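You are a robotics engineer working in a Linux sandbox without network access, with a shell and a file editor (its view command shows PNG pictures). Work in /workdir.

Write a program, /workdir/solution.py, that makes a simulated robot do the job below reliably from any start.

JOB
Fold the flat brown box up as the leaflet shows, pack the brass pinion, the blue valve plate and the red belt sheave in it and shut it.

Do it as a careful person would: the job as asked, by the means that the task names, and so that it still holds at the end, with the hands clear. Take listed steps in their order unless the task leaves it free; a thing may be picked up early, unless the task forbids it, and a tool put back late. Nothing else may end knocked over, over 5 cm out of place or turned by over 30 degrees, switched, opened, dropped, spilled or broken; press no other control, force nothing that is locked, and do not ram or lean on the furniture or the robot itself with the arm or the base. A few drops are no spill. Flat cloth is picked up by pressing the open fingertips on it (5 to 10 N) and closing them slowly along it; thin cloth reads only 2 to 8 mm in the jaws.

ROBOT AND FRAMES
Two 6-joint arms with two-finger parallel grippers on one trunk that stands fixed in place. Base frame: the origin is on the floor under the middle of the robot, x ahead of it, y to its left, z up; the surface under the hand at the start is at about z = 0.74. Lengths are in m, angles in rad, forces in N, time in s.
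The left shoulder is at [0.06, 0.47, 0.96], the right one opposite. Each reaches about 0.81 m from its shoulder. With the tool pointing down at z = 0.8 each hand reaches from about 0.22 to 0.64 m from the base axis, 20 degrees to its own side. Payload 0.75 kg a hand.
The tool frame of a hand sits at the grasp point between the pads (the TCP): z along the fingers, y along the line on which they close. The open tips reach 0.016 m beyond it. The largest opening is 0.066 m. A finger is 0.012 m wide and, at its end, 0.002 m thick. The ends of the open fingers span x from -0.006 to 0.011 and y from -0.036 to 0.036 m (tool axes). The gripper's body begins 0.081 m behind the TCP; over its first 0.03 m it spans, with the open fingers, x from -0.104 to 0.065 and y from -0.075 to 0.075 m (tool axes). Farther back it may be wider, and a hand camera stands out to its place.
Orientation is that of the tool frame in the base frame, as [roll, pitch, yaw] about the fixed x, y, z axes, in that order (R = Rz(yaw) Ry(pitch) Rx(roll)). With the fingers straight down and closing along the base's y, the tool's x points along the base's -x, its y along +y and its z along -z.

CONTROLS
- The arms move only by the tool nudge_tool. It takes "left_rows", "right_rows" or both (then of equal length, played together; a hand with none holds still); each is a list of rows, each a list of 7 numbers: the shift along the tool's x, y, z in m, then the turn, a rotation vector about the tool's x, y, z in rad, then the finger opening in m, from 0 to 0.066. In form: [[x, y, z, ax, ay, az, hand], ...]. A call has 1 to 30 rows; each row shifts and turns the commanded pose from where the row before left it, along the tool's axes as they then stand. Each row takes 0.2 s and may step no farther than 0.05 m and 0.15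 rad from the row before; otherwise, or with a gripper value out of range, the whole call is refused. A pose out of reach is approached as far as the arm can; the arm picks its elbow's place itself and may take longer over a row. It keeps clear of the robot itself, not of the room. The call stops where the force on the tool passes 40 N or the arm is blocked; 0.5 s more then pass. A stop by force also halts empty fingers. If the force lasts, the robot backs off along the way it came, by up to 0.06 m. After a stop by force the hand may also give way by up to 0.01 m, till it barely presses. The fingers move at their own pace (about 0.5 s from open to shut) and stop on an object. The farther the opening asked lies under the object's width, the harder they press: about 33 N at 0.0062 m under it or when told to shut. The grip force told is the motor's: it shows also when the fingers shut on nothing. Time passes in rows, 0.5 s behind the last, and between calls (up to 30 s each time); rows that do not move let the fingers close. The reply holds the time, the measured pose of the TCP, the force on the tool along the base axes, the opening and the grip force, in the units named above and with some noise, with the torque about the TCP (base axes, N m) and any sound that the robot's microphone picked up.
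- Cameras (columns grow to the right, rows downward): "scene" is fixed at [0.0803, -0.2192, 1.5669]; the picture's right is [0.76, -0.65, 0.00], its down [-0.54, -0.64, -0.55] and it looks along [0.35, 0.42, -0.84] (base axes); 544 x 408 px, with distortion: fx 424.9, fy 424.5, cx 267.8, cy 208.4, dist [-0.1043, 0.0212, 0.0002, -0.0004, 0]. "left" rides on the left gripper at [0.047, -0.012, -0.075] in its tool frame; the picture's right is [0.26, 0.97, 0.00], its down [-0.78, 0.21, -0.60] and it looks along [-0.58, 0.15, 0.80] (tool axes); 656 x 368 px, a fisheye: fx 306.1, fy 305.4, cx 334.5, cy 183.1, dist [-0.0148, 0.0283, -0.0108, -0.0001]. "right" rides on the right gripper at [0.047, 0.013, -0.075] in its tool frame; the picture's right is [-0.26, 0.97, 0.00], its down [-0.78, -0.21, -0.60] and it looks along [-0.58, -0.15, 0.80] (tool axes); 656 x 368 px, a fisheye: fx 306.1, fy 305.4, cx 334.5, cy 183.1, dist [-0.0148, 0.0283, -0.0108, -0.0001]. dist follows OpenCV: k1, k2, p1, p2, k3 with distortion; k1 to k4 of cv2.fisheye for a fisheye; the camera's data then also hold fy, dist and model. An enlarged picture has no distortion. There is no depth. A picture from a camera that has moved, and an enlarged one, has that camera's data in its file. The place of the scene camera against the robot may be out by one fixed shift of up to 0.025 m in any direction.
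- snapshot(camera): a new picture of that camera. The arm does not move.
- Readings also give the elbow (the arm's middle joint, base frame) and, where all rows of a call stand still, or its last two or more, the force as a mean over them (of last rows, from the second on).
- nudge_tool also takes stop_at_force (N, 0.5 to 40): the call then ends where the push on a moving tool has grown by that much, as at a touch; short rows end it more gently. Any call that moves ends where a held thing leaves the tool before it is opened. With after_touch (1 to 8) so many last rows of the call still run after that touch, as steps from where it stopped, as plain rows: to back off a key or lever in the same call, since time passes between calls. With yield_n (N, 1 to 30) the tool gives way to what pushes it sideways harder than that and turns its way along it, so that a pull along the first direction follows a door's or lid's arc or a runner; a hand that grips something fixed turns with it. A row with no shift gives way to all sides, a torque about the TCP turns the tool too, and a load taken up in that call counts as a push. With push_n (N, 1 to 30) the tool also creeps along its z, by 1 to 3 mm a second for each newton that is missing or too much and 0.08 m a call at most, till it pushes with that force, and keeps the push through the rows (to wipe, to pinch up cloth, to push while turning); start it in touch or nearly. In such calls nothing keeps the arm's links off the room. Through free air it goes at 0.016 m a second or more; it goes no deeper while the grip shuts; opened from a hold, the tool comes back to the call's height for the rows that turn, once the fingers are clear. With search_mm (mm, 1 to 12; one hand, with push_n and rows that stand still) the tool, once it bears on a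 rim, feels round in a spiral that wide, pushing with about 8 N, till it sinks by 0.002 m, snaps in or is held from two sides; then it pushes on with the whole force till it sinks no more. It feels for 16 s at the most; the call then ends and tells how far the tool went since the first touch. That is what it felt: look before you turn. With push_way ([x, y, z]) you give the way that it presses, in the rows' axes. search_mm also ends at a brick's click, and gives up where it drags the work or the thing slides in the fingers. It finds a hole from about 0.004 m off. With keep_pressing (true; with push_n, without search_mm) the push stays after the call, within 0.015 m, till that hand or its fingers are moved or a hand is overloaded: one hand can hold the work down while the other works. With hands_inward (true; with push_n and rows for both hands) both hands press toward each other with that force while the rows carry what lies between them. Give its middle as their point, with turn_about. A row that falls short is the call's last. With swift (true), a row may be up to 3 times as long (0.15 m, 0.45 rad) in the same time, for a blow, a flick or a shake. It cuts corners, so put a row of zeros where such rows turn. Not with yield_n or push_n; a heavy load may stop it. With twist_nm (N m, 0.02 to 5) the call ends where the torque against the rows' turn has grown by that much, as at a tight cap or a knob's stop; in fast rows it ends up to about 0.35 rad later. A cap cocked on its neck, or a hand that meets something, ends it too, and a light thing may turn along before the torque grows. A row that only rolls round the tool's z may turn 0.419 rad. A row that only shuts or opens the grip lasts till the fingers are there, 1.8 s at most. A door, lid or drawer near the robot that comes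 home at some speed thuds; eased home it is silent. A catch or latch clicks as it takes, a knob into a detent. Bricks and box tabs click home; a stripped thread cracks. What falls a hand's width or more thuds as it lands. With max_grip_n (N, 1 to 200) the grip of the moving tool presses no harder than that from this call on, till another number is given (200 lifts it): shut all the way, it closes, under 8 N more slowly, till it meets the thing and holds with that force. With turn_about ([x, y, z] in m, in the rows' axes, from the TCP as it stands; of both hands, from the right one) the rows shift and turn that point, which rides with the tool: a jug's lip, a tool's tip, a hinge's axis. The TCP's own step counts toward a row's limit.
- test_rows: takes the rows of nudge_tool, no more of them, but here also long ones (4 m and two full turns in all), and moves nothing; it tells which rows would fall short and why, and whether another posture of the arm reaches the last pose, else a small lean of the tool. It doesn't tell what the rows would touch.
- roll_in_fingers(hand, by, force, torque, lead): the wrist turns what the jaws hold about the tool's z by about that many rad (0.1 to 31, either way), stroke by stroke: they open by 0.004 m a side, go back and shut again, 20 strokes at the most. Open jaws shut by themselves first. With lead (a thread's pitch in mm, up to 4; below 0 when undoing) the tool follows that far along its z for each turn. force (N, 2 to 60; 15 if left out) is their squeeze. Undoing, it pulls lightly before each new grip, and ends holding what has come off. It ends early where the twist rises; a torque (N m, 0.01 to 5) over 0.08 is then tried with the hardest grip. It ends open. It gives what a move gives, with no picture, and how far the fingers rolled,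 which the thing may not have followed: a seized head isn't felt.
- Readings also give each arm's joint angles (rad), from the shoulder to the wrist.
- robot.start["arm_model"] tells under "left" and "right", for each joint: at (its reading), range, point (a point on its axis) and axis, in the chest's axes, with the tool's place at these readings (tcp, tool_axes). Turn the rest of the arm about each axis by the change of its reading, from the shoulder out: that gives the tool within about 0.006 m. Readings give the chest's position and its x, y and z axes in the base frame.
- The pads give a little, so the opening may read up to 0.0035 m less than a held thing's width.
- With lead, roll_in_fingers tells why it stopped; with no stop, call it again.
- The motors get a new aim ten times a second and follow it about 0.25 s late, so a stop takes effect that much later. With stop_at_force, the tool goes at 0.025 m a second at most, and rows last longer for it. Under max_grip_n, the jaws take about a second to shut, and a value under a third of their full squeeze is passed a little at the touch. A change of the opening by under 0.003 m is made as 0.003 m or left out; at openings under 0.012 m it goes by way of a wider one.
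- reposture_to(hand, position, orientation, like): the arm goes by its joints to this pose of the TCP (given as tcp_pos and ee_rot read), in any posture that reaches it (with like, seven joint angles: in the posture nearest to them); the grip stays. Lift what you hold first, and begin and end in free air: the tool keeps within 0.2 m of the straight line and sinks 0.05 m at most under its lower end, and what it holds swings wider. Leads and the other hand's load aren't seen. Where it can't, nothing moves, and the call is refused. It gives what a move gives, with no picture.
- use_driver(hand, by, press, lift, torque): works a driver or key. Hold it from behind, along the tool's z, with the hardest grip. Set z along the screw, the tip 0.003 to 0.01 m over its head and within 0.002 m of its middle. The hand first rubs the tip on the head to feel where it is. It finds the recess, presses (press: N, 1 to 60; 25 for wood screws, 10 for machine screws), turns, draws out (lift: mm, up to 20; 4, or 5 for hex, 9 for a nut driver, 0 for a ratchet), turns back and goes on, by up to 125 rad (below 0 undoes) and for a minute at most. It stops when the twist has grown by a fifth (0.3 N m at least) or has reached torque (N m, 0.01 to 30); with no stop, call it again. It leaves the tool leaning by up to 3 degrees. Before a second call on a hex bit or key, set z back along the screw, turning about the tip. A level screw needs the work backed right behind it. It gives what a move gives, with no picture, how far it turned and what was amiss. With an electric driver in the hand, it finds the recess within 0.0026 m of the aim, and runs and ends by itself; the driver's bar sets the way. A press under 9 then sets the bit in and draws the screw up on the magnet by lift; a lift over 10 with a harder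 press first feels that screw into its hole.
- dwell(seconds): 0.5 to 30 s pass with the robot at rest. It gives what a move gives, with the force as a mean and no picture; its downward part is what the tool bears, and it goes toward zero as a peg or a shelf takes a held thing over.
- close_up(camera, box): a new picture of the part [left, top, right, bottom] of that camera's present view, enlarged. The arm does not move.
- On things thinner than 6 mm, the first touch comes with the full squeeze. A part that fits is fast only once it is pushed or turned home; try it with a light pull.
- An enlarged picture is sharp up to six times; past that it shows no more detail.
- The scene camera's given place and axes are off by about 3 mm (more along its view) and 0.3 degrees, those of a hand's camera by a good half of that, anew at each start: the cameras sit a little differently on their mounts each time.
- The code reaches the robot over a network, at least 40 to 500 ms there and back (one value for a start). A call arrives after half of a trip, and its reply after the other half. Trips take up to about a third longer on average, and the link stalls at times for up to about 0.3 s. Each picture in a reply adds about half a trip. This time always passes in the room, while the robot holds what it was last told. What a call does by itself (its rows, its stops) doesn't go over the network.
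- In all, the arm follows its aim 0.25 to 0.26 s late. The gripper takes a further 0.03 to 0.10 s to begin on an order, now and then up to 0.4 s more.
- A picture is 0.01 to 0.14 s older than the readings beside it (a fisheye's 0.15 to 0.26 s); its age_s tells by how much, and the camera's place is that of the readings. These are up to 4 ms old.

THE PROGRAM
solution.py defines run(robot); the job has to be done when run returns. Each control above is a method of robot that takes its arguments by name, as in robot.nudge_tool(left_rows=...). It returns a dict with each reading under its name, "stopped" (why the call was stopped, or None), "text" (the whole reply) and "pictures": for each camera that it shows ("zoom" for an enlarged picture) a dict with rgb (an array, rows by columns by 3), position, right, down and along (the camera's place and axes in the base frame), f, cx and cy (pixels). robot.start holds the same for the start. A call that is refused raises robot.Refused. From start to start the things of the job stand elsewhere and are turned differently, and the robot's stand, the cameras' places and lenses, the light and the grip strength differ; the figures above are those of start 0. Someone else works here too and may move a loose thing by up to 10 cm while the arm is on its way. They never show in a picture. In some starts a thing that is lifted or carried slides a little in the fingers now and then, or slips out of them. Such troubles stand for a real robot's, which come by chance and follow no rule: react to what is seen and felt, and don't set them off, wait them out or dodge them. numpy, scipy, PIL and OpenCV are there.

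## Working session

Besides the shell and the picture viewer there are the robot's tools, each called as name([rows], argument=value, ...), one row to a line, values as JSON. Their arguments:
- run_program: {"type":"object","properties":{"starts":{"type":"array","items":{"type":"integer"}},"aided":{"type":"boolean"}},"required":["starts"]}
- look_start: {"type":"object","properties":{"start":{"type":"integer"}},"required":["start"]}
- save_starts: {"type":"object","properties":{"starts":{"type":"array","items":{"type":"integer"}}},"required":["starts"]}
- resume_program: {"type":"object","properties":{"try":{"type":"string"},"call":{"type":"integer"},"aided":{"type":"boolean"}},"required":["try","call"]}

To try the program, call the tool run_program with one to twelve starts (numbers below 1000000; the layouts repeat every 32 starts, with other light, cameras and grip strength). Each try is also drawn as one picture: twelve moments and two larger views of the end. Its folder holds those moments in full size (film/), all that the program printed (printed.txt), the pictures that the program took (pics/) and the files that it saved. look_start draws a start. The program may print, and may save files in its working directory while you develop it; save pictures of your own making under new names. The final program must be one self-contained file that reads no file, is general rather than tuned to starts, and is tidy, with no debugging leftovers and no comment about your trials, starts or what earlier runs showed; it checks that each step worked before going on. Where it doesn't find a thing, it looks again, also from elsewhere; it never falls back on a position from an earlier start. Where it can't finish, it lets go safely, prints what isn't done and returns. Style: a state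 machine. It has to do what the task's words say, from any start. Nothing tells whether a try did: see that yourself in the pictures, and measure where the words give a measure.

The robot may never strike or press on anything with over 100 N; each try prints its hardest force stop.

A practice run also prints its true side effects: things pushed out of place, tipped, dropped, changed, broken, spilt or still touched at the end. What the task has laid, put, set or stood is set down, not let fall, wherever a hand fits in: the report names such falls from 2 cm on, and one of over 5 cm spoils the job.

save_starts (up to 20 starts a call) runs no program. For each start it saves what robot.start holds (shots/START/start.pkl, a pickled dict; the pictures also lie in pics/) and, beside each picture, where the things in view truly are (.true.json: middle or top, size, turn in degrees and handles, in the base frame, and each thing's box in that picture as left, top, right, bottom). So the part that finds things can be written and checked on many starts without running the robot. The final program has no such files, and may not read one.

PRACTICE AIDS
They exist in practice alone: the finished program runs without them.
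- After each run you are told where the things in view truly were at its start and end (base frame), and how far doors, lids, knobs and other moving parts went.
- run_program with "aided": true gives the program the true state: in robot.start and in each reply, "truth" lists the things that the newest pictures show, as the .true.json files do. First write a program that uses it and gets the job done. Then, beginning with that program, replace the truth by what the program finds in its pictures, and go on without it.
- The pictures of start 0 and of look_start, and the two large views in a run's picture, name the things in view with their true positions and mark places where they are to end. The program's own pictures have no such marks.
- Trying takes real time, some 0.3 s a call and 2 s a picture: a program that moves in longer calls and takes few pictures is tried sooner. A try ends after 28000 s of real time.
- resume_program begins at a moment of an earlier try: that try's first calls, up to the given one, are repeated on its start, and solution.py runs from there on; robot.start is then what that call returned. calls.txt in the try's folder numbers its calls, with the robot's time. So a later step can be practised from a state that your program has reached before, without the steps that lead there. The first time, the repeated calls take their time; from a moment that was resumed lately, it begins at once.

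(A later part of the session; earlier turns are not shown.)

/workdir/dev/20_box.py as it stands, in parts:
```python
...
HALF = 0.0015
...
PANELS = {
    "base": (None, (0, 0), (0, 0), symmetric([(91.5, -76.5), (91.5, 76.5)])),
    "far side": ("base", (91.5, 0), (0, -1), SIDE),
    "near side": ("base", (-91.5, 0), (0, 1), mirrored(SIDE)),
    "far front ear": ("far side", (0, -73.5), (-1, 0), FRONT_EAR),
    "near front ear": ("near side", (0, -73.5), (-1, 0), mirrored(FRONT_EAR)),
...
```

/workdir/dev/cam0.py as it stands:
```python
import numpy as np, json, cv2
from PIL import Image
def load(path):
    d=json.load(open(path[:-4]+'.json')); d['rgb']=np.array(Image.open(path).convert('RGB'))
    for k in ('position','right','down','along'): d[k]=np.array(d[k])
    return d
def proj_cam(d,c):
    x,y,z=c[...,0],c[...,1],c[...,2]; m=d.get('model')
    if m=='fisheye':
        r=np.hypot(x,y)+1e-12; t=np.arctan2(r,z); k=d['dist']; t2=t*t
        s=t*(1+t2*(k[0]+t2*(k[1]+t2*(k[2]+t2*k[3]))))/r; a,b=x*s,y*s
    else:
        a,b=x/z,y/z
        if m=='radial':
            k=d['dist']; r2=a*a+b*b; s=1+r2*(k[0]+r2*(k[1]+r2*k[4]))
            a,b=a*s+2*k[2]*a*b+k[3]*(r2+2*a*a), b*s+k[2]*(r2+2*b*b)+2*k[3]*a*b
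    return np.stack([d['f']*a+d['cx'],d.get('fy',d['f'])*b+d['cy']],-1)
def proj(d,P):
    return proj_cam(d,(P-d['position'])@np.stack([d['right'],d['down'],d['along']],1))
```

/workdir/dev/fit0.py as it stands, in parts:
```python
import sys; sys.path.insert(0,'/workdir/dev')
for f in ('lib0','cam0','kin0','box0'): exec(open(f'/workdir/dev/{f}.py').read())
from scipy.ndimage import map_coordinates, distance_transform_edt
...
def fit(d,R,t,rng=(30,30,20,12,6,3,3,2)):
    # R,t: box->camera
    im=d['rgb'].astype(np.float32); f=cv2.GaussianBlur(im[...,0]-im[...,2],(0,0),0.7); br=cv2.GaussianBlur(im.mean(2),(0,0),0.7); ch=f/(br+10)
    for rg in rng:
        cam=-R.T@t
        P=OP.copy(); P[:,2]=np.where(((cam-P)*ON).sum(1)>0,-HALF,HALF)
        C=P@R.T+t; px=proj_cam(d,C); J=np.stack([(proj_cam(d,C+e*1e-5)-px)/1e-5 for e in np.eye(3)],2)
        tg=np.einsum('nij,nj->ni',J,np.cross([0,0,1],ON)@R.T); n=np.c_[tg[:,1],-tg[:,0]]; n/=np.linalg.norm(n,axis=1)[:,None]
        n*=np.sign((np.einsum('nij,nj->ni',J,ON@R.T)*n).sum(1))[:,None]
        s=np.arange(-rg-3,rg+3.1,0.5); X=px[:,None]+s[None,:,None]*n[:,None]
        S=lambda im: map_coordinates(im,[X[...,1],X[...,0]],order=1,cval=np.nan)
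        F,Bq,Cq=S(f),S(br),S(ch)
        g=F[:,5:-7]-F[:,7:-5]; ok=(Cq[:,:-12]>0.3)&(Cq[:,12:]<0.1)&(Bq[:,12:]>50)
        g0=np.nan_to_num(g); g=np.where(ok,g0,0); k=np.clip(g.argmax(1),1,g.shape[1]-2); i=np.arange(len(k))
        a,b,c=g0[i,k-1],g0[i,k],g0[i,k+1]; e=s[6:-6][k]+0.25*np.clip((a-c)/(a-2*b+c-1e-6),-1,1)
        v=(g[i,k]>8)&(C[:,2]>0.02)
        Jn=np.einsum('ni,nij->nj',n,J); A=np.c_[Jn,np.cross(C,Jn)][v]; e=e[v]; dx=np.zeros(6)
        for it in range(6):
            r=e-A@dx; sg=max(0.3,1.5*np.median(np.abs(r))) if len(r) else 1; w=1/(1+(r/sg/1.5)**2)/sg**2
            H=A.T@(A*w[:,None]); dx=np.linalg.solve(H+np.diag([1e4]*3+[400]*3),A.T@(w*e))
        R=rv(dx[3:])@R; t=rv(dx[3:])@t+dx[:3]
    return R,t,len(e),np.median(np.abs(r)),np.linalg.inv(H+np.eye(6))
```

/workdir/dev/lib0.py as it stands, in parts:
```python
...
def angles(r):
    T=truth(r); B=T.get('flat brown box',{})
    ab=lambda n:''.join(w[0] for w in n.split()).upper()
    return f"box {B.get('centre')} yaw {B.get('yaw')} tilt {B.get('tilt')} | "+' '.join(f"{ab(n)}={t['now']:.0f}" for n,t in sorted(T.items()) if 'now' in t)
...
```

View /tmp/m.png

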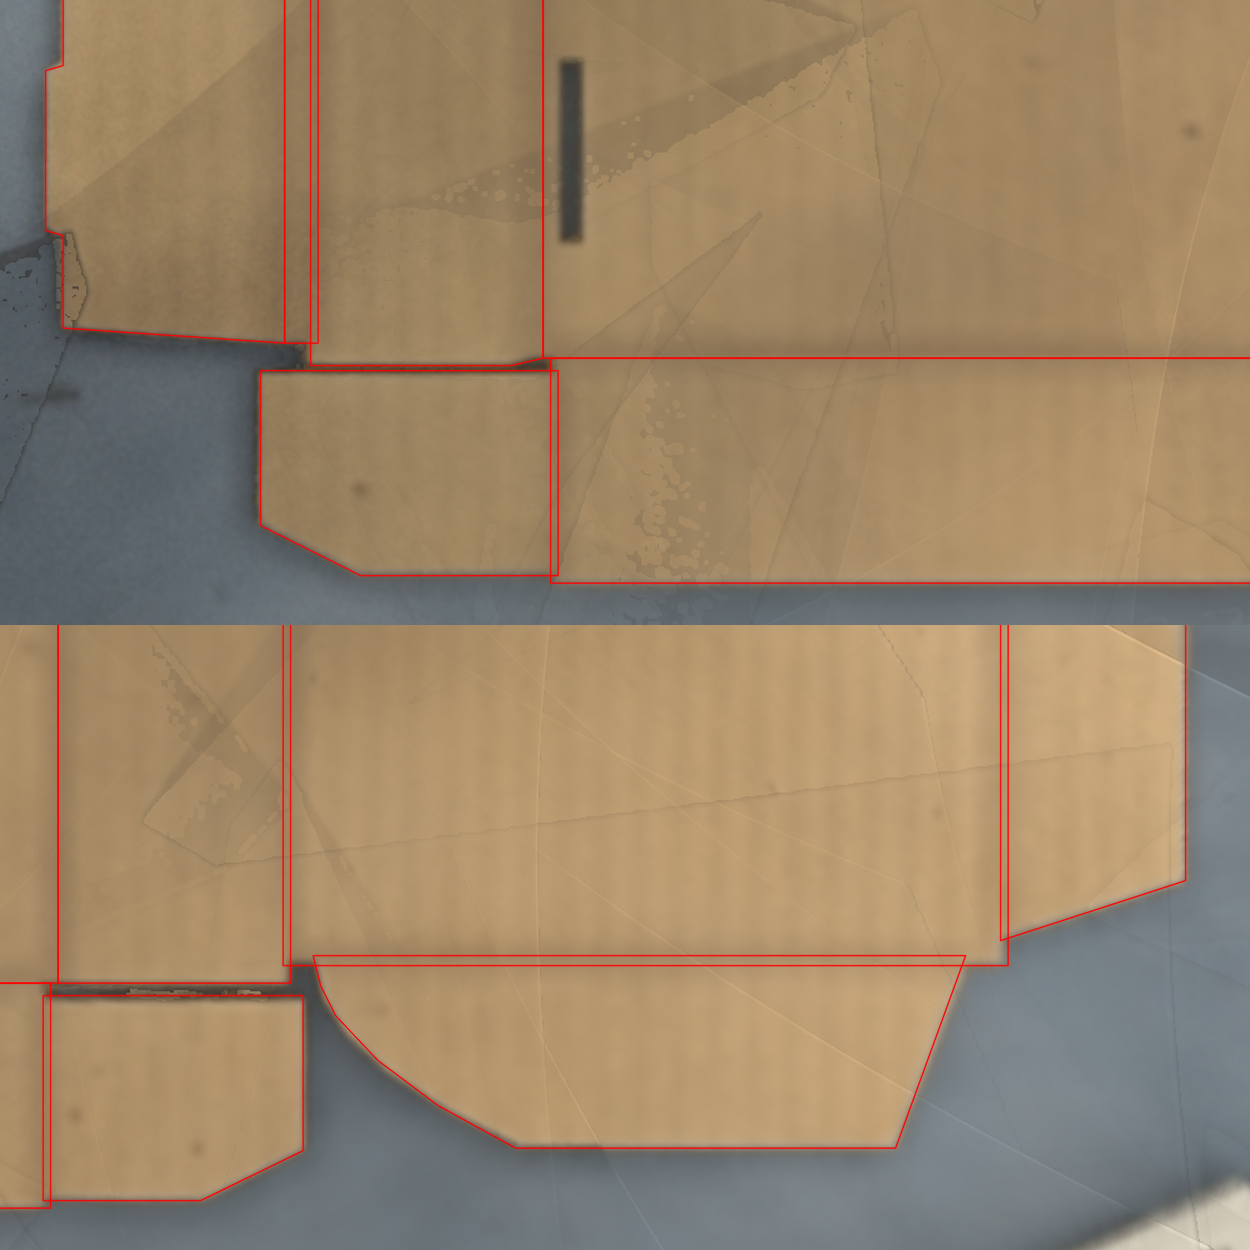

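```bash
cd /workdir; mkdir -p dev/old; mv dev/lib0.py dev/cam0.py dev/kin0.py dev/box0.py dev/fit0.py dev/old/; sed -i 's#/workdir/dev/{f}#/workdir/dev/old/{f}#' dev/old/fit0.py
cat > dev/10_math.py <<'E'
"""Folds the flat mailer box, packs three parts in it and shuts it."""
from collections import namedtuple

import cv2
import numpy as np
from scipy.ndimage import map_coordinates
from scipy.spatial.transform import Rotation

TABLE = 0.74
UP = np.array([0.0, 0.0, 1.0])


class Trouble(Exception):
    """A step did not work out."""


def unit(v):
    v = np.asarray(v, float)
    return v / np.linalg.norm(v, axis=-1, keepdims=True)


def rotation(vector):
    return Rotation.from_rotvec(vector).as_matrix()


def rotvec(matrix):
    return Rotation.from_matrix(matrix).as_rotvec()


def rz(a):
    c, s = np.cos(a), np.sin(a)
    return np.array([[c, -s, 0], [s, c, 0], [0, 0, 1.0]])


def ry(a):
    c, s = np.cos(a), np.sin(a)
    return np.array([[c, 0, s], [0, 1.0, 0], [-s, 0, c]])


def sin(degrees):
    return np.sin(np.radians(degrees))


def cos(degrees):
    return np.cos(np.radians(degrees))


def wrap(a):
    return (a + np.pi) % (2 * np.pi) - np.pi


def tool_axes(along, closing):
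    """Tool orientation with the fingers along one direction, closing as nearly as may be along the other."""
    z = unit(along)
    y = unit(closing - z * np.dot(closing, z))
    return np.stack([np.cross(y, z), y, z], 1)
E
cat >> dev/20_box.py <<'E'
NAMES = list(PANELS)
CREASES = NAMES[1:]


def carried_by(name):
    """The creases between a panel and the base."""
    return [] if name == "base" else [name] + carried_by(PANELS[name][0])


def outline_samples(spacing=3.0):
    rows = []
    for index, name in enumerate(NAMES):
        corners = np.array(PANELS[name][3], float)
        for a, b in zip(corners, np.roll(corners, -1, 0)):
            length = np.linalg.norm(b - a)
            t = (b - a) / length
            rows += [(index, *(a + t * s), t[1], -t[0]) for s in np.arange(2, length - 1.9, spacing)]
    rows = np.array(rows)
    flat = np.zeros(len(rows))
    return rows[:, 0].astype(int), np.c_[rows[:, 1:3] / 1000, flat], np.c_[rows[:, 3:], flat]


def panel_raster(name):
    """The panel drawn at two pixels a mm, with the middle of the base at row 400 and column 300."""
    image = np.zeros((1040, 600), np.uint8)
    cv2.fillPoly(image, [np.int32((np.array(PANELS[name][3]) * 2 + (300, 400)) * 16)], 1, shift=4)
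    return image.astype(bool)


EDGE_PANEL, EDGE_POINT, EDGE_NORMAL = outline_samples()
RASTERS = [panel_raster(name) for name in NAMES]
CARRIES = np.array([[crease in carried_by(name) for crease in CREASES] for name in NAMES])


class Box:
    """Where the box is and how far each crease is folded (degrees)."""

    def __init__(self, x=0.0, y=0.0, yaw=0.0):
        self.origin = np.array([x, y, TABLE + HALF])
        self.axes = rz(yaw)
        self.angle = dict.fromkeys(CREASES, 0.0)

    @property
    def yaw(self):
        return np.arctan2(self.axes[1, 0], self.axes[0, 0])

    def copy(self, angles=()):
        other = Box()
        other.origin, other.axes, other.angle = self.origin.copy(), self.axes.copy(), {**self.angle, **dict(angles)}
        return other

    def frame(self, name):
        """Rotation and shift that take a panel from the flat blank to its place."""
        if name == "base":
            return self.axes, self.origin
        parent, pivot, axis, _ = PANELS[name]
        axes, shift = self.frame(parent)
        pivot = np.array([*pivot, 0]) / 1000
        turned = axes @ rotation(np.array([*axis, 0]) * np.radians(self.angle[name]))
        return turned, shift + (axes - turned) @ pivot

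    def at(self, u, v, w):
        """The place at u and v from the middle of the base and w over its underside, in mm."""
        return self.origin + self.axes @ (np.array([u, v, w]) / 1000 - HALF * UP)

    def local(self, point):
        return (self.axes.T @ (point - self.origin) + HALF * UP) * 1000

    def way(self, u, v, w):
        return self.axes @ np.array([u, v, w], float)

    def on(self, name, u, v, w=0.0):
        """The place of a point of the blank, w mm off the panel's middle toward its inner face."""
        axes, shift = self.frame(name)
        return shift + axes @ np.array([u, v, w]) / 1000

    def cast(self, eye, rays):
        """For each ray from the eye: the nearest panel that it hits (or -1) and how far along the ray."""
        hit, depth = np.full(len(rays), -1), np.full(len(rays), np.inf)
        for index, name in enumerate(NAMES):
            axes, shift = self.frame(name)
            start, way = axes.T @ (eye - shift), rays @ axes
            for height in (-HALF, 0, HALF):
                far = (height - start[2]) / (way[:, 2] + 1e-12)
                cell = np.rint(np.clip((start[:2] + way[:, :2] * far[:, None]) * 2000 + (300, 400), 0, (599, 1039)))
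                met = RASTERS[index][cell[:, 1].astype(int), cell[:, 0].astype(int)] & (far > 0) & (far < depth)
                hit[met], depth[met] = index, far[met]
        return hit, depth
E
cat > dev/30_arm.py <<'E'


# The arms. A pose is that of the point where the shut fingertips meet.

UPPER_ARM, BEND, FOREARM, HAND = 0.30586, 0.1961, 0.300, 0.1997
TIP = np.array([0.0025, 0.0, 0.016])
OPEN = 0.066
LOWEST = np.array([-3.0, -1.75, 0.40, -3.0, -1.78, -3.0])
HIGHEST = np.array([3.0, 1.20, 3.00, 3.0, 2.14, 3.0])
STIFFNESS = np.array([43.0, 265.0, 227.0, 10.0, 37.0, 10.4])
FRICTION = np.array([4.0, 11.0, 8.0, 3.0, 3.0, 5.0]) / 1000

Step = namedtuple("Step", "q opening force")


class OutOfReach(Trouble):
    pass


class Arm:
    """One arm: its kinematics, what is known of its errors, and the steps that it is to take next."""

    def __init__(self, name, reply):
        self.name = name
        self.side = 1 if name == "left" else -1
        self.shoulder = np.array([0.06, 0.47 * self.side, reply["chest position"][2]])
        self.signs = np.array([-1, 1, 1, -1, 1, -1.0]) if name == "left" else np.ones(6)
        self.offset, self.shift, self.bias = np.zeros(6), np.zeros(3), np.zeros(6)
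        self.read(reply)
        self.anchor(self.opening)

    def chain(self, q):
        """Fingertip pose and Jacobian of a faultless arm."""
        waist = rz(q[0])
        elbow = self.shoulder + waist @ ry(q[1] + BEND)[:, 2] * UPPER_ARM
        forearm = waist @ ry(q[1] + q[2])
        wrist = elbow + forearm[:, 2] * FOREARM
        rolled = forearm @ rz(q[3])
        axes = rolled @ ry(q[4]) @ rz(q[5])
        tip = wrist + axes @ (TIP + HAND * UP)
        turns = np.array([UP, waist[:, 1], waist[:, 1], forearm[:, 2], rolled[:, 1], axes[:, 2]])
        points = np.array([self.shoulder, self.shoulder, elbow, wrist, wrist, wrist])
        return tip, axes, np.vstack([np.cross(turns, tip - points).T, turns.T])

    def place(self, q):
        """The true pose at these joint readings."""
        tip, axes, _ = self.chain(q + self.offset)
        return tip + self.shift, axes

    def solve(self, tip, axes, near):
        """The joint readings, nearest to those given, at which the true pose is this one."""
        d = tip - self.shift - axes @ (TIP + HAND * UP) - self.shoulder
        c = (d @ d - UPPER_ARM ** 2 - FOREARM ** 2) / (2 * UPPER_ARM * FOREARM)
        if abs(c) > 1:
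            raise OutOfReach(f"the {self.name} arm does not reach {np.round(tip, 3)}")
        bend = np.arccos(c)
        q1 = np.arctan2(d[1], d[0])
        q2 = np.arctan2(np.hypot(d[0], d[1]), d[2]) - np.arctan2(FOREARM * np.sin(bend), UPPER_ARM + FOREARM * c) - BEND
        m = (rz(q1) @ ry(q2 + bend + BEND)).T @ axes
        q4, q5, q6 = np.arctan2(m[1, 2], m[0, 2]), np.arccos(np.clip(m[2, 2], -1, 1)), np.arctan2(m[2, 1], -m[2, 0])
        both = wrap(np.array([[q1, q2, bend + BEND, q4, q5, q6],
                              [q1, q2, bend + BEND, q4 + np.pi, -q5, q6 + np.pi]]) - self.offset)
        q = min(both, key=lambda q: np.abs(q - near).sum())
        if (q < LOWEST).any() or (q > HIGHEST).any():
            raise OutOfReach(f"the {self.name} arm meets a joint limit at {np.round(tip, 3)}")
        return q

    def read(self, reply):
        """Blends the readings of the joints and of the tool into one set of joint angles."""
        joints = reply[self.name + "_joint angles"]
        q = np.array(joints[:2] + joints[3:]) * self.signs
        tip, axes, jacobian = self.chain(q)
        told = Rotation.from_euler("xyz", reply[self.name + "_ee_rot"]).as_matrix()
        miss = np.r_[reply[self.name + "_tcp_pos"] + axes @ TIP - tip, rotvec(told @ axes.T)]
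        weight = 1 / np.array([0.0003] * 3 + [0.002] * 3)
        system = np.vstack([jacobian * weight[:, None], np.eye(6) / 0.0007])
        self.q = q + np.linalg.lstsq(system, np.r_[miss * weight, np.zeros(6)], rcond=None)[0]
        self.opening = reply[self.name + "_gripper_width"]
        self.force = np.array(reply[self.name + "_contact_force"])

    def anchor(self, opening):
        """The robot's own aim now is the pose that it reads."""
        self.aim, self.way, self.steps = self.q.copy(), np.zeros(6), []
        self.done = Step(self.q.copy(), min(opening, OPEN), np.zeros(3))

    @property
    def last(self):
        return self.steps[-1] if self.steps else self.done

    @property
    def pose(self):
        return self.place(self.q)

    @property
    def target(self):
        return self.place(self.last.q)

    def line(self, tip=None, axes=None, opening=None, force=None, pace=0.02, rows=1):
        """Queues a straight move, pace m a row. The force is what the tool is to press with at its end."""
        first = self.last
        start, was = self.target
        tip, axes = start if tip is None else np.asarray(tip), was if axes is None else axes
        opening = first.opening if opening is None else opening
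        force = first.force if force is None else np.asarray(force, float)
        turn = rotvec(was.T @ axes)
        rows = max(rows, int(np.ceil(max(np.linalg.norm(tip - start), 0.25 * np.linalg.norm(turn)) / pace)))
        for share in np.arange(1, rows + 1) / rows:
            q = self.solve(start + (tip - start) * share, was @ rotation(turn * share), self.last.q)
            self.steps.append(Step(q, opening, first.force + (force - first.force) * share))

    def swing(self, tip, axes, opening=None):
        """Queues a move by the joints that eases to its end."""
        first = self.last
        q = self.solve(tip, axes, first.q * [1, 1, 1, 0.3, 0, 0.3] + [0, 0, 0, 0, 1, 0])
        probes = [self.chain(first.q + (q - first.q) * share) for share in np.linspace(0, 1, 9)]
        rows = 2 + int(8 * max(max(np.linalg.norm(b[0] - a[0]) / 0.042, np.linalg.norm(rotvec(a[1].T @ b[1])) / 0.13)
                               for a, b in zip(probes, probes[1:])))
        shares = np.cumsum(np.minimum(np.arange(rows, 0, -1) ** 2, 6))
        self.steps += [Step(first.q + (q - first.q) * share, first.opening if opening is None else opening, np.zeros(3))
                       for share in shares / shares[-1]]

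    def wait(self, rows=1, opening=None):
        self.steps += [self.last if opening is None else self.last._replace(opening=opening)] * rows

    def command(self, step):
        """The joint aims that bring the arm to a step against its friction, its sag and the load."""
        self.way = np.clip(self.way + (step.q - self.done.q) / 0.001, -1, 1)
        self.done = step
        load = self.chain(step.q)[2][:3].T @ step.force
        return step.q + self.bias + FRICTION * self.way + load / STIFFNESS

    def row(self, aim, opening):
        (tip, axes, _), (new_tip, new_axes, _) = self.chain(self.aim), self.chain(aim)
        self.aim = aim
        shift = axes.T @ (new_tip - new_axes @ TIP - tip) + TIP
        return [*map(float, shift), *map(float, rotvec(axes.T @ new_axes)), float(np.clip(opening, 0, OPEN))]

    def parts(self, aim):
        """Into how many rows the way to this aim has to be cut."""
        (tip, axes, _), (new_tip, new_axes, _) = self.chain(self.aim), self.chain(aim)
        return 1 + int(max(np.linalg.norm(new_tip - tip) / 0.045, np.linalg.norm(rotvec(axes.T @ new_axes)) / 0.14))


class Arms:
    """Plays the queued steps of both arms together."""

    def __init__(self, robot):
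        self.robot, self.reply = robot, robot.start
        self.left, self.right = self.both = Arm("left", robot.start), Arm("right", robot.start)

    def take(self, reply):
        self.reply = reply
        for arm in self.both:
            arm.read(reply)

    def level(self):
        """Lets the arm with fewer steps wait for the other."""
        longest = max(len(arm.steps) for arm in self.both)
        for arm in self.both:
            arm.wait(longest - len(arm.steps))

    def play(self, **options):
        moving = [arm for arm in self.both if arm.steps]
        self.level()
        rows = {arm: [] for arm in moving}
        for steps in zip(*[arm.steps for arm in moving]):
            aims = [arm.command(step) for arm, step in zip(moving, steps)]
            for left in range(max(arm.parts(aim) for arm, aim in zip(moving, aims)), 0, -1):
                for arm, aim, step in zip(moving, aims, steps):
                    rows[arm].append(arm.row(arm.aim + (aim - arm.aim) / left, step.opening))
        for arm in self.both:
            arm.steps = []
        self.sounds = ""
        for first in range(0, len(rows[moving[0]]) if moving else 0, 30):
            self.take(self.robot.nudge_tool(**{arm.name + "_rows": rows[arm][first:first + 30] for arm in moving}, **options))
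            text = self.reply["text"]
            self.sounds += "".join(line for line in text.splitlines() if "sound" in line or "heard" in line)
            if self.reply["stopped"] or "out of reach" in text or "would meet" in text:
                for arm in moving:
                    arm.anchor(rows[arm][first][6])
                raise Trouble(f"a move was cut short: {self.reply['stopped'] or text[-200:]}")

    def settle(self, *arms, within=0.0008, tries=3):
        """Plays what is queued, then corrects free arms until they stand at their last step."""
        self.play()
        for _ in range(tries):
            for arm in arms:
                if np.linalg.norm(arm.pose[0] - arm.target[0]) > within:
                    miss = arm.done.q - arm.q
                    arm.bias = np.clip(arm.bias + miss, -0.05, 0.05)
                    arm.way = np.clip(arm.way + miss / 0.002, -1, 1)
                    arm.wait(2)
            if not any(arm.steps for arm in arms):
                return
            self.play()
E
cat > dev/40_sight.py <<'E'


# Sight: the box's outline in the pictures tells its place, its creases and the errors of the arms

BOX, FOLDS = slice(0, 6), slice(6, 20)
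JOINTS = {"left": slice(20, 26), "right": slice(35, 41)}
SHIFT = {"left": slice(26, 29), "right": slice(41, 44)}
MOUNT = {"left": slice(29, 35), "right": slice(44, 50), "scene": slice(50, 56)}
BLUR = slice(56, 62)


class View:
    """A picture with the place of its camera."""

    def __init__(self, picture, camera, arm=None):
        self.picture, self.camera, self.arm = picture, camera, arm
        self.q = arm.q.copy() if arm else None
        self.told = (np.array(picture["position"]), Rotation.from_matrix(
            np.stack([picture["right"], picture["down"], picture["along"]], 1)).as_matrix())
        self.eye, self.axes = self.told
        self.rgb = cv2.GaussianBlur(np.asarray(picture["rgb"], np.float32), (0, 0), 0.7)
        red, green, blue = self.rgb.transpose(2, 0, 1)
        self.bright, self.warmth = self.rgb.mean(2), np.log((red + 5) / (blue + 5))
        self.yellowness = (green - blue) / np.maximum(red - blue, 1)
        self.card = (self.warmth > 0.3) & (self.warmth < 0.95) & (self.yellowness > 0.3) & (self.yellowness < 0.8)

    def correct(self, mount):
        """Puts the camera where the errors of its arm and of its mount say that it is."""
        self.eye, self.axes = self.told
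        if self.arm:
            (read_tip, read_axes, _), (tip, axes) = self.arm.chain(self.q), self.arm.place(self.q)
            turn = axes @ read_axes.T
            self.eye, self.axes = tip + turn @ (self.eye - read_tip), turn @ self.axes
        self.eye, self.axes = self.eye + self.axes @ mount[:3], self.axes @ rotation(mount[3:])

    def project(self, points):
        x, y, z = np.moveaxis((points - self.eye) @ self.axes, -1, 0)
        model, k = self.picture.get("model"), self.picture.get("dist")
        if model == "fisheye":
            r = np.hypot(x, y) + 1e-12
            t = np.arctan2(r, z)
            scale = t * np.polyval([*k[::-1], 1], np.minimum(t, 1.4) ** 2) / r
            a, b = x * scale, y * scale
        else:
            a, b = x / np.maximum(z, 1e-3), y / np.maximum(z, 1e-3)
            if model == "radial":
                r2 = np.minimum(a * a + b * b, 1.5)
                scale = np.polyval([k[4], k[1], k[0], 1], r2)
                a, b = (a * scale + 2 * k[2] * a * b + k[3] * (r2 + 2 * a * a),
                        b * scale + k[2] * (r2 + 2 * b * b) + 2 * k[3] * a * b)
        f = self.picture["f"]
        return np.stack([f * a + self.picture["cx"], self.picture.get("fy", f) * b + self.picture["cy"]], -1)

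    @staticmethod
    def sample(image, pixels, outside=np.nan):
        return map_coordinates(image.astype(np.float32), [pixels[..., 1], pixels[..., 0]], order=1, cval=outside)


def twist(about, axes):
    """What shifts along these axes and turns round them through a point do, as shifts and turns about the origin."""
    return np.block([[axes, np.cross(about, axes.T).T], [np.zeros((3, 3)), axes]])


class Tracker:
    """A Kalman filter over the box and the errors of arms and cameras, fed with the box's edges."""

    def __init__(self, arms):
        self.arms, self.box = arms, Box()
        self.mount = {camera: np.zeros(6) for camera in MOUNT}
        spread = np.zeros(BLUR.stop)
        for hand in JOINTS:
            spread[JOINTS[hand]] = [0.012, 0.012, 0.015, 0.05, 0.05, 0.05]
            spread[SHIFT[hand]] = 0.002
            spread[MOUNT[hand]] = [0.0015] * 3 + [0.003] * 3
        spread[MOUNT["scene"]] = [0.012] * 3 + [0.005] * 3
        self.covariance = np.diag(spread ** 2)

    def forget(self, indices, spread):
        self.covariance[indices, :] = self.covariance[:, indices] = 0
        self.covariance[indices, indices] = np.square(spread)

    def loosen(self, mm=2.0, degrees=1.0):
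        """The box may have slid; it lies flat on the table."""
        self.box.origin[2], self.box.axes = TABLE + HALF, rz(self.box.yaw)
        self.covariance[[0, 1, 5], [0, 1, 5]] += np.array([mm / 1000, mm / 1000, np.radians(degrees)]) ** 2
        self.forget([2, 3, 4], [0.0001, 0.001, 0.001])

    def expect(self, crease, degrees, spread):
        self.box.angle[crease] = degrees
        self.forget([FOLDS.start + CREASES.index(crease)], [np.radians(spread)])

    def doubt(self, crease):
        index = FOLDS.start + CREASES.index(crease)
        return np.degrees(np.sqrt(self.covariance[index, index]))

    def apply(self, change):
        self.box.origin = self.box.origin + change[:3]
        self.box.axes = rotation(change[3:6]) @ self.box.axes
        for crease, turn in zip(CREASES, change[FOLDS]):
            self.box.angle[crease] += np.degrees(turn)
        for arm in self.arms.both:
            arm.offset = arm.offset + change[JOINTS[arm.name]]
            arm.shift = arm.shift + change[SHIFT[arm.name]]
        for camera in MOUNT:
            self.mount[camera] = self.mount[camera] + change[MOUNT[camera]]

    def influence(self, view, points, panels, gradient):
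        """How each unknown changes a pixel measure that has this gradient at these points of the box."""
        wrench = np.c_[gradient, np.cross(points, gradient)]
        rows = np.zeros((len(points), BLUR.stop))
        rows[:, BOX] = wrench @ twist(self.box.origin, np.eye(3))
        for index, crease in enumerate(CREASES):
            _, pivot, axis, _ = PANELS[crease]
            axis = self.box.frame(crease)[0] @ [*axis, 0]
            rows[:, FOLDS.start + index] = wrench @ np.r_[np.cross(self.box.on(crease, *pivot), axis), axis]
        rows[:, FOLDS] *= CARRIES[panels]
        rows[:, MOUNT[view.camera]] = rows[:, BLUR] = -wrench @ twist(view.eye, view.axes)
        if view.arm:
            tip, _, jacobian = view.arm.chain(view.q + view.arm.offset)
            rows[:, JOINTS[view.camera]] = -wrench @ twist(tip, np.eye(3)) @ jacobian
            rows[:, SHIFT[view.camera]] = -gradient
        return rows

    def outline(self, view):
        """The points where the box should stand against the background, and the picture's normal there."""
        frames = [self.box.frame(name) for name in NAMES]
        axes, shifts = np.array([f[0] for f in frames])[EDGE_PANEL], np.array([f[1] for f in frames])[EDGE_PANEL]
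        points = np.einsum("nij,nj->ni", axes, EDGE_POINT) + shifts
        outward, face = np.einsum("nij,nj->ni", axes, EDGE_NORMAL), axes[:, :, 2]
        rays = points - view.eye
        corner = np.sign((rays * face).sum(1) * (rays * outward).sum(1))[:, None]
        points = points - corner * HALF * face
        rays = points - view.eye
        across = unit(np.cross(rays, np.cross(face, outward)))
        across *= np.sign((across * (outward - corner * face)).sum(1))[:, None]
        margin = 3 * np.linalg.norm(rays, axis=1)[:, None] / view.picture["f"]
        free = (self.box.cast(view.eye, rays + across * margin)[0] < 0) & (rays @ view.axes[:, 2] > 0.01)
        points, across, tangent = points[free], across[free], np.cross(face, outward)[free]
        pixels = view.project(points)
        slopes = np.stack([(view.project(points + step) - pixels) * 1e5 for step in np.eye(3) / 1e5], 2)
        normal = unit(np.einsum("nij,nj->ni", slopes, tangent)[:, ::-1] * (1, -1) + 1e-9)
        gradient = np.einsum("ni,nij->nj", normal, slopes)
        sign = np.sign((gradient * across).sum(1))[:, None]
        return points, EDGE_PANEL[free], pixels, normal * sign, gradient * sign

    @staticmethod
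    def edges(view, pixels, normal, reach):
        """How far along each normal the card gives way to the background, and where it does so at all."""
        steps = np.arange(-np.ceil(reach.max()) - 4, np.ceil(reach.max()) + 4.1, 0.5)
        line = pixels[:, None] + steps[None, :, None] * normal[:, None]
        contrast, card, warmth, bright = (view.sample(image, line) for image in (
            view.rgb[..., 0] - view.rgb[..., 2], view.card, view.warmth, view.bright))
        fall = np.nan_to_num(contrast[:, 5:-7] - contrast[:, 7:-5])
        near = np.abs(steps[6:-6]) / reach[:, None]
        fits = (card[:, :-12] > 0.5) & (warmth[:, 12:] < 0.1) & (bright[:, 12:] > 0.38 * bright[:, :-12]) & (near <= 1)
        score = np.where(fits, fall * (1 - 0.5 * near), 0)
        each, best = np.arange(len(pixels)), np.clip(score.argmax(1), 1, score.shape[1] - 2)
        a, b, c = fall[each, best - 1], fall[each, best], fall[each, best + 1]
        return steps[6:-6][best] + 0.25 * np.clip((a - c) / (a - 2 * b + c - 1e-6), -1, 1), score[each, best] > 4

    def update(self, view, start=None):
        """Fits the model to a picture. Returns how many points of its outline lie on an edge there."""
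        self.forget(list(range(BLUR.start, BLUR.stop)), [0.0003] * 3 + [0.0015] * 3)
        prior = self.covariance + 1e-14 * np.eye(BLUR.stop)
        information, change = np.linalg.inv(prior), np.zeros(BLUR.stop) if start is None else start
        self.apply(change)
        for limit in (30, 30, 20, 12, 8, 5, 3, 2.5):
            view.correct(self.mount[view.camera] + change[BLUR])
            points, panels, pixels, normal, gradient = self.outline(view)
            rows = self.influence(view, points, panels, gradient)
            reach = np.clip(3 * np.sqrt(((rows @ prior) * rows).sum(1)), 2.5, limit)
            miss, found = self.edges(view, pixels, normal, reach) if len(points) else (reach, reach < 0)
            if found.sum() < 12:
                self.apply(-change)
                return 0
            rows, miss, step = rows[found], miss[found], np.zeros(BLUR.stop)
            for floor in (max(0.5, limit / 4), max(0.5, limit / 8), 0.5, 0.5, 0.5):
                left = miss - rows @ step
                scale = max(floor, 1.5 * np.median(np.abs(left)))
                weight = 0.25 / (scale ** 2 + left ** 2)
                total = information + rows.T @ (rows * weight[:, None])
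                step = np.linalg.solve(total, rows.T @ (weight * miss) - information @ change)
            self.apply(step)
            change = change + step
        self.covariance = np.linalg.inv(total)
        view.correct(self.mount[view.camera] + change[BLUR])
        return int((np.abs(miss - rows @ step) < 1.0).sum())
E
cat > dev/dbg.py <<'E'


import pickle
np.set_printoptions(precision=3, suppress=True, linewidth=200)
TN = {'far side':'right side','near side':'left side','far front ear':'right front ear','near front ear':'left front ear','far back ear':'right back ear','near back ear':'left back ear','far wing':'right lid wing','near wing':'left lid wing','flap':'lid flap'}
SHORT = dict(zip(CREASES,'fS nS fFE nFE fBE nBE FW WT IW BW L fW nW FL'.split()))
def truth(r): return {t['name'].replace('flat brown box ',''):t for t in r.get('truth',[])}
def true_angles(r):
    T=truth(r); return {c:T[TN.get(c,c)]['now'] for c in CREASES if TN.get(c,c) in T}
def tline(r,all=False):
    B=truth(r).get('flat brown box',{})
    return f"t={r['clock']:.0f} {B.get('centre')} y{B.get('yaw')} t{B.get('tilt')} "+' '.join(f"{SHORT[c]}={a:.0f}" for c,a in true_angles(r).items() if all or abs(a)>=0.5)
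def draw(tr,view,name=None):
    im=np.ascontiguousarray(view.picture['rgb']).copy(); im=cv2.resize(im,None,fx=2,fy=2,interpolation=cv2.INTER_CUBIC)
    _,_,px,_,_=tr.outline(view)
    for p in px: cv2.circle(im,tuple(np.int32(np.clip((p*2+0.5)*4,-1e5,1e5))),4,(255,0,0),-1,cv2.LINE_AA,2)
    if name: cv2.imwrite(name,im[...,::-1])
    return im
E
cat > dev/load.py <<'E'
import glob,sys,json
sys.path.insert(0,'/workdir/dev')
for f in sorted(glob.glob('/workdir/dev/[1-8]*.py'))+['/workdir/dev/dbg.py']: exec(compile(open(f).read(),f,'exec'))
from PIL import Image
from mont import mont
class Fake:
    def __init__(s,start): s.start=start
E
cat > /tmp/e.py <<'E'
exec(open('/workdir/dev/load.py').read())
import time
L=pickle.load(open('/workdir/runs/013_start14/cal.pkl','rb')); S=pickle.load(open('/workdir/shots/14/start.pkl','rb'))
print(S['pictures']['left'].keys(), S['pictures']['scene'].get('model'))
A=Arms(Fake(S)); tr=Tracker(A); tr.box=Box(0.423,0.010,np.radians(-5)); tr.loosen(10,3)
for l in L[1:24:3]+L[24::3]:
    A.take(l['r2']); arm=getattr(A,l['h']); v=View(l['pic'],l['h'],arm); t=time.time(); n=tr.update(v)
    print(l['h'],n,round(time.time()-t,2),tr.box.origin*1000,round(np.degrees(tr.box.yaw),2),np.degrees(arm.offset),arm.shift*1000,tr.mount[l['h']][:3]*1000)
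draw(tr,v,'/tmp/m.png')
E
python3 /tmp/e.py
```

```text
dict_keys(['position', 'right', 'down', 'along', 'f', 'cx', 'cy', 'fy', 'dist', 'model', 'age_s', 'rgb']) radial
left 223 0.09 [416.573  23.381 741.5  ] -6.94 [-0.055  0.228 -0.088  1.982  1.999 -0.324] [ 0.257 -0.535 -0.015] [-0.081  0.144  0.29 ]
left 176 0.08 [418.532  25.035 741.499] -6.22 [-0.202  0.07   0.096  3.386  1.797 -2.471] [ 0.179 -0.601  0.284] [ 0.752 -0.403  0.23 ]
left 234 0.07 [418.484  24.559 741.499] -6.62 [-0.162  0.14  -0.108  3.309  2.151 -2.107] [ 0.181 -0.582  0.397] [ 0.477 -0.373  0.895]
left 185 0.06 [418.624  24.442 741.5  ] -6.62 [-0.17   0.149 -0.161  3.297  2.192 -2.155] [ 0.175 -0.578  0.134] [ 0.4   -0.182  0.829]
left 189 0.06 [418.435  24.948 741.5  ] -6.8 [-0.169  0.174 -0.181  3.305  2.286 -1.998] [ 0.183 -0.598 -0.169] [0.567 0.146 0.421]
left 126 0.06 [418.249  25.185 741.499] -6.81 [-0.165  0.15  -0.076  3.315  2.215 -1.954] [ 0.19  -0.607  0.298] [ 0.622 -0.054  0.578]
left 255 0.07 [418.188  25.137 741.499] -6.79 [-0.177  0.161 -0.094  3.324  2.228 -1.974] [ 0.192 -0.605  0.269] [ 0.662 -0.015  0.586]
left 137 0.07 [418.152  24.996 741.499] -6.76 [-0.188  0.204 -0.145  3.33   2.265 -2.021] [ 0.194 -0.6    0.558] [ 0.703 -0.14   0.688]
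right 212 0.09 [415.793  22.765 741.499] -7.05 [ 0.131  0.111 -0.175  0.506 -0.432  0.625] [ 0.171  0.455 -0.086] [ 0.225 -0.129  0.099]
right 147 0.07 [415.69   22.69  741.499] -7.06 [ 0.093 -0.097  0.354  0.736 -0.771  0.34 ] [ 0.199  0.447 -0.093] [ 1.446 -0.498  0.107]
right 158 0.07 [416.228  22.78  741.497] -6.98 [-0.037 -0.154  0.558  0.804 -0.778  0.101] [0.215 0.816 0.521] [ 2.35  -1.048  0.192]
right 45 0.06 [416.042  22.645 741.497] -7.0 [-0.022 -0.194  0.574  0.788 -0.767  0.144] [0.226 0.791 0.498] [ 2.061 -1.155  0.356]
right 88 0.06 [416.238  22.709 741.496] -6.98 [ 0.012 -0.154  0.571  0.723 -0.82   0.148] [0.19  0.861 0.945] [ 2.03  -0.79   0.512]
right 258 0.07 [416.264  22.782 741.497] -6.97 [ 0.013 -0.171  0.556  0.714 -0.822  0.121] [0.184 0.838 0.69 ] [ 1.994 -0.871  0.534]
right 269 0.07 [416.169  22.496 741.498] -6.98 [-0.    -0.231  0.617  0.669 -0.803  0.083] [0.203 1.062 0.256] [ 1.765 -0.789  0.263]
right 171 0.06 [416.092  22.791 741.496] -6.99 [ 0.041 -0.177  0.555  0.689 -0.814  0.123] [0.185 0.779 0.674] [ 1.749 -0.989  0.521]
```

```bash
cd /workdir; cat > dev/50_job.py <<'E'


# The job

DOWN = np.diag([-1.0, 1.0, -1.0])


class Job:
    def __init__(self, robot):
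        self.robot, self.arms = robot, Arms(robot)
        self.left, self.right = self.arms.both
        self.tracker = Tracker(self.arms)

    @property
    def box(self):
        return self.tracker.box

    def view(self, arm):
        picture = self.robot.snapshot(camera=arm.name)["pictures"][arm.name]
        view = View(picture, arm.name, arm)
        view.correct(self.tracker.mount[arm.name])
        return view

    def look(self, arm):
        return self.tracker.update(self.view(arm))

    def calibrate(self):
        for lean, spin, height in ((0, 0, 0.20), (40, -80, 0.10), (15, 80, 0.12), (45, 20, 0.08)):
            for arm in self.arms.both:
                axes = rz(-arm.side * (1.0 + lean / 80)) @ ry(-np.radians(lean)) @ DOWN @ rz(np.radians(spin))
                arm.swing(np.array([0.38, 0.06 + 0.13 * arm.side, TABLE + height]), axes)
            self.arms.play()
            for arm in self.arms.both:
                print(arm.name, self.look(arm), np.degrees(arm.offset), (arm.q - arm.done.q) * 1000)
E
cat > dev/harness.py <<'E'


class Counted:
    def __init__(s, robot, n=0): s._r=robot; s.start=robot.start; s.Refused=robot.Refused; s.n=n
    def __getattr__(s, k):
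        f=getattr(s._r,k)
        def g(**kw):
            s.n+=1; return f(**kw)
        return g
def save(job,name):
    r=job.robot; job.robot=job.arms.robot=None; rep=job.arms.reply; job.arms.reply={k:v for k,v in rep.items() if k!='pictures'}
    def flat(o): return {k:v for k,v in o.__dict__.items() if k not in ('robot','arms','left','right','both','tracker','box')}
    pickle.dump(dict(n=r.n,job=flat(job),arms=flat(job.arms),left=flat(job.left),right=flat(job.right),tracker=flat(job.tracker),box=flat(job.box)) | {'left':{**flat(job.left),'done':tuple(job.left.done)},'right':{**flat(job.right),'done':tuple(job.right.done)}},open(f'state_{r.n}_{name}.pkl','wb'))
    job.robot=job.arms.robot=r; print(f'## call {r.n} {name}', tline(job.arms.reply))
def begin(robot,state=None):
    job=Job(Counted(robot))
    if state:
        import base64; S=pickle.loads(base64.b64decode(state)); job.robot.n=S['n']
        for k,o in dict(job=job,arms=job.arms,left=job.left,right=job.right,tracker=job.tracker,box=job.box).items(): o.__dict__.update(S[k])
        for a in job.arms.both: a.done=Step(*a.done)
    return job
def rep(job,tag,*arms):
    print(tag,tline(job.arms.reply),*[f"| {a.name[0]} {np.round(job.box.local(a.pose[0]),1)} e{np.round(job.box.axes.T@(a.pose[0]-a.target[0])*1000,1)} F{np.round(job.box.axes.T@a.force).astype(int)} g{a.opening*1000:.1f}" for a in arms], job.arms.sounds)
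def zoom(job,name,size=0.13,at=(0,0,20)):
    v=View(job.robot.start['pictures']['scene'],'scene') if not hasattr(job,'scene') else View(job.scene,'scene')
    c=job.box.at(*at); p=v.project(c); r=size*v.picture['f']/np.linalg.norm(c-v.eye)
    b=[int(max(0,p[0]-r*4/3)),int(max(0,p[1]-r)),int(min(543,p[0]+r*4/3)),int(min(407,p[1]+r))]
    im=job.robot.close_up(camera='scene',box=b)['pictures']['zoom']['rgb']; cv2.imwrite(f'z_{job.robot.n:03d}_{name}.png',np.asarray(im)[...,::-1])
E
cat > dev/mk <<'E'
#!/bin/bash
# dev/mk [state.pkl] < experiment
cd /workdir; (cat dev/[1-8]*.py dev/dbg.py dev/harness.py; if [ -n "$1" ]; then echo "STATE='$(base64 -w0 $1)'"; else echo STATE=None; fi; cat -) > solution.py; python3 -m py_compile solution.py
E
chmod +x dev/mk; dev/mk <<'E'
def run(robot):
    job=begin(robot); A=job.arms; L,R=A.both; B=truth(robot.start)['flat brown box']
    job.scene=robot.start['pictures']['scene']
    job.tracker.box=Box(*B['centre'][:2],np.radians(B['yaw'])); job.tracker.loosen(10,2)
    for a in A.both:
        p,ax,_=a.chain(a.q); p=p-ax@TIP+[0,0,-0.01]
        A.take(job.robot.reposture_to(hand=a.name,position=list(map(float,p)),orientation=[np.pi,0,np.pi])); a.anchor(OPEN)
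        a.aim=a.solve(p+DOWN@TIP,DOWN,a.q); print(a.name,(a.q-a.aim)*1000)
    job.calibrate(); b=job.box; print(b.origin,np.degrees(b.yaw)); save(job,'cal')
    ax=tool_axes(b.way(0,-cos(60),-sin(60)),b.way(-1,0,0))
    L.swing(b.at(25,0,25),ax,0.06)
    E=72; ar=tool_axes(b.way(0,cos(E),-sin(E)),b.way(0,1,0))
    def fin(p,ax,g=OPEN): return p+ax[:,1]*g/2
    R.swing(fin(b.at(112,-143,25),ar),ar,OPEN)
    A.settle(L,R); rep(job,'hover',L,R); print(L.bias*1000,R.bias*1000)
    job.look(L); job.look(R)
    L.line(b.at(25,0,3),pace=0.008); R.line(fin(b.at(112,-143,0),ar),pace=0.008); A.play(); rep(job,'down',L,R)
    for F in (8,15):
        L.line(force=[0,0,-F],rows=2); R.line(force=[0,0,-F/3],rows=2); A.play(); rep(job,'press',L,R); print((L.q-L.aim+L.bias)*1000, L.chain(L.q)[2][:3].T@[0,0,F]/STIFFNESS*1000)
    R.line(fin(b.at(112,-133,0),ar),force=[0,0,-2],pace=0.004); A.play(); rep(job,'touch',L,R)
    R.line(force=b.way(0,7,-1),rows=2); A.play(); rep(job,'push',L,R)
    for a0 in range(0,60,15):
        for a in (a0+3,a0+7,a0+11,a0+15):
            R.line(fin(b.at(112,-73.5-59.5*cos(a),1+59.5*sin(a)),ar),force=b.way(0,7*cos(a)+1.5*sin(a),1.5*cos(a)-7*sin(a)))
        A.play(); rep(job,f'lift {a}',L,R)
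    zoom(job,'lift')
    R.line(fin(b.at(112,-140,65),ar),force=[0,0,0],pace=0.01); A.play(); rep(job,'off',L,R)
    save(job,'lifted')
    E=50; ar=tool_axes(b.way(0,cos(E),-sin(E)),b.way(0,1,0))
    def ear(a,d=42): return fin(b.at(115,-73.5-d*cos(a)-1.5*sin(a),1.5+d*sin(a)-1.5*cos(a)),ar)
    R.line(fin(b.at(115,-150,40),ar),ar); R.line(fin(b.at(115,-145,8),ar)); R.line(ear(12),pace=0.01); A.play(); rep(job,'under',L,R)
    last=12
    for top,hold in ((70,0),(90,0),(90,10),(120,0)):
        for a in np.arange(last,top+1,6): R.line(ear(a))
        R.line(ear(top)); A.play(); rep(job,f'push {top}',R)
        if hold: A.take(job.robot.dwell(seconds=hold)); rep(job,'held',R)
        last=top-45
        for a in np.arange(top,last-1,-9): R.line(ear(a))
        A.play(); rep(job,'back',R)
    zoom(job,'end'); A.take(job.robot.dwell(seconds=10)); rep(job,'later',R); save(job,'ear')
E
```

```text
(no output)
```

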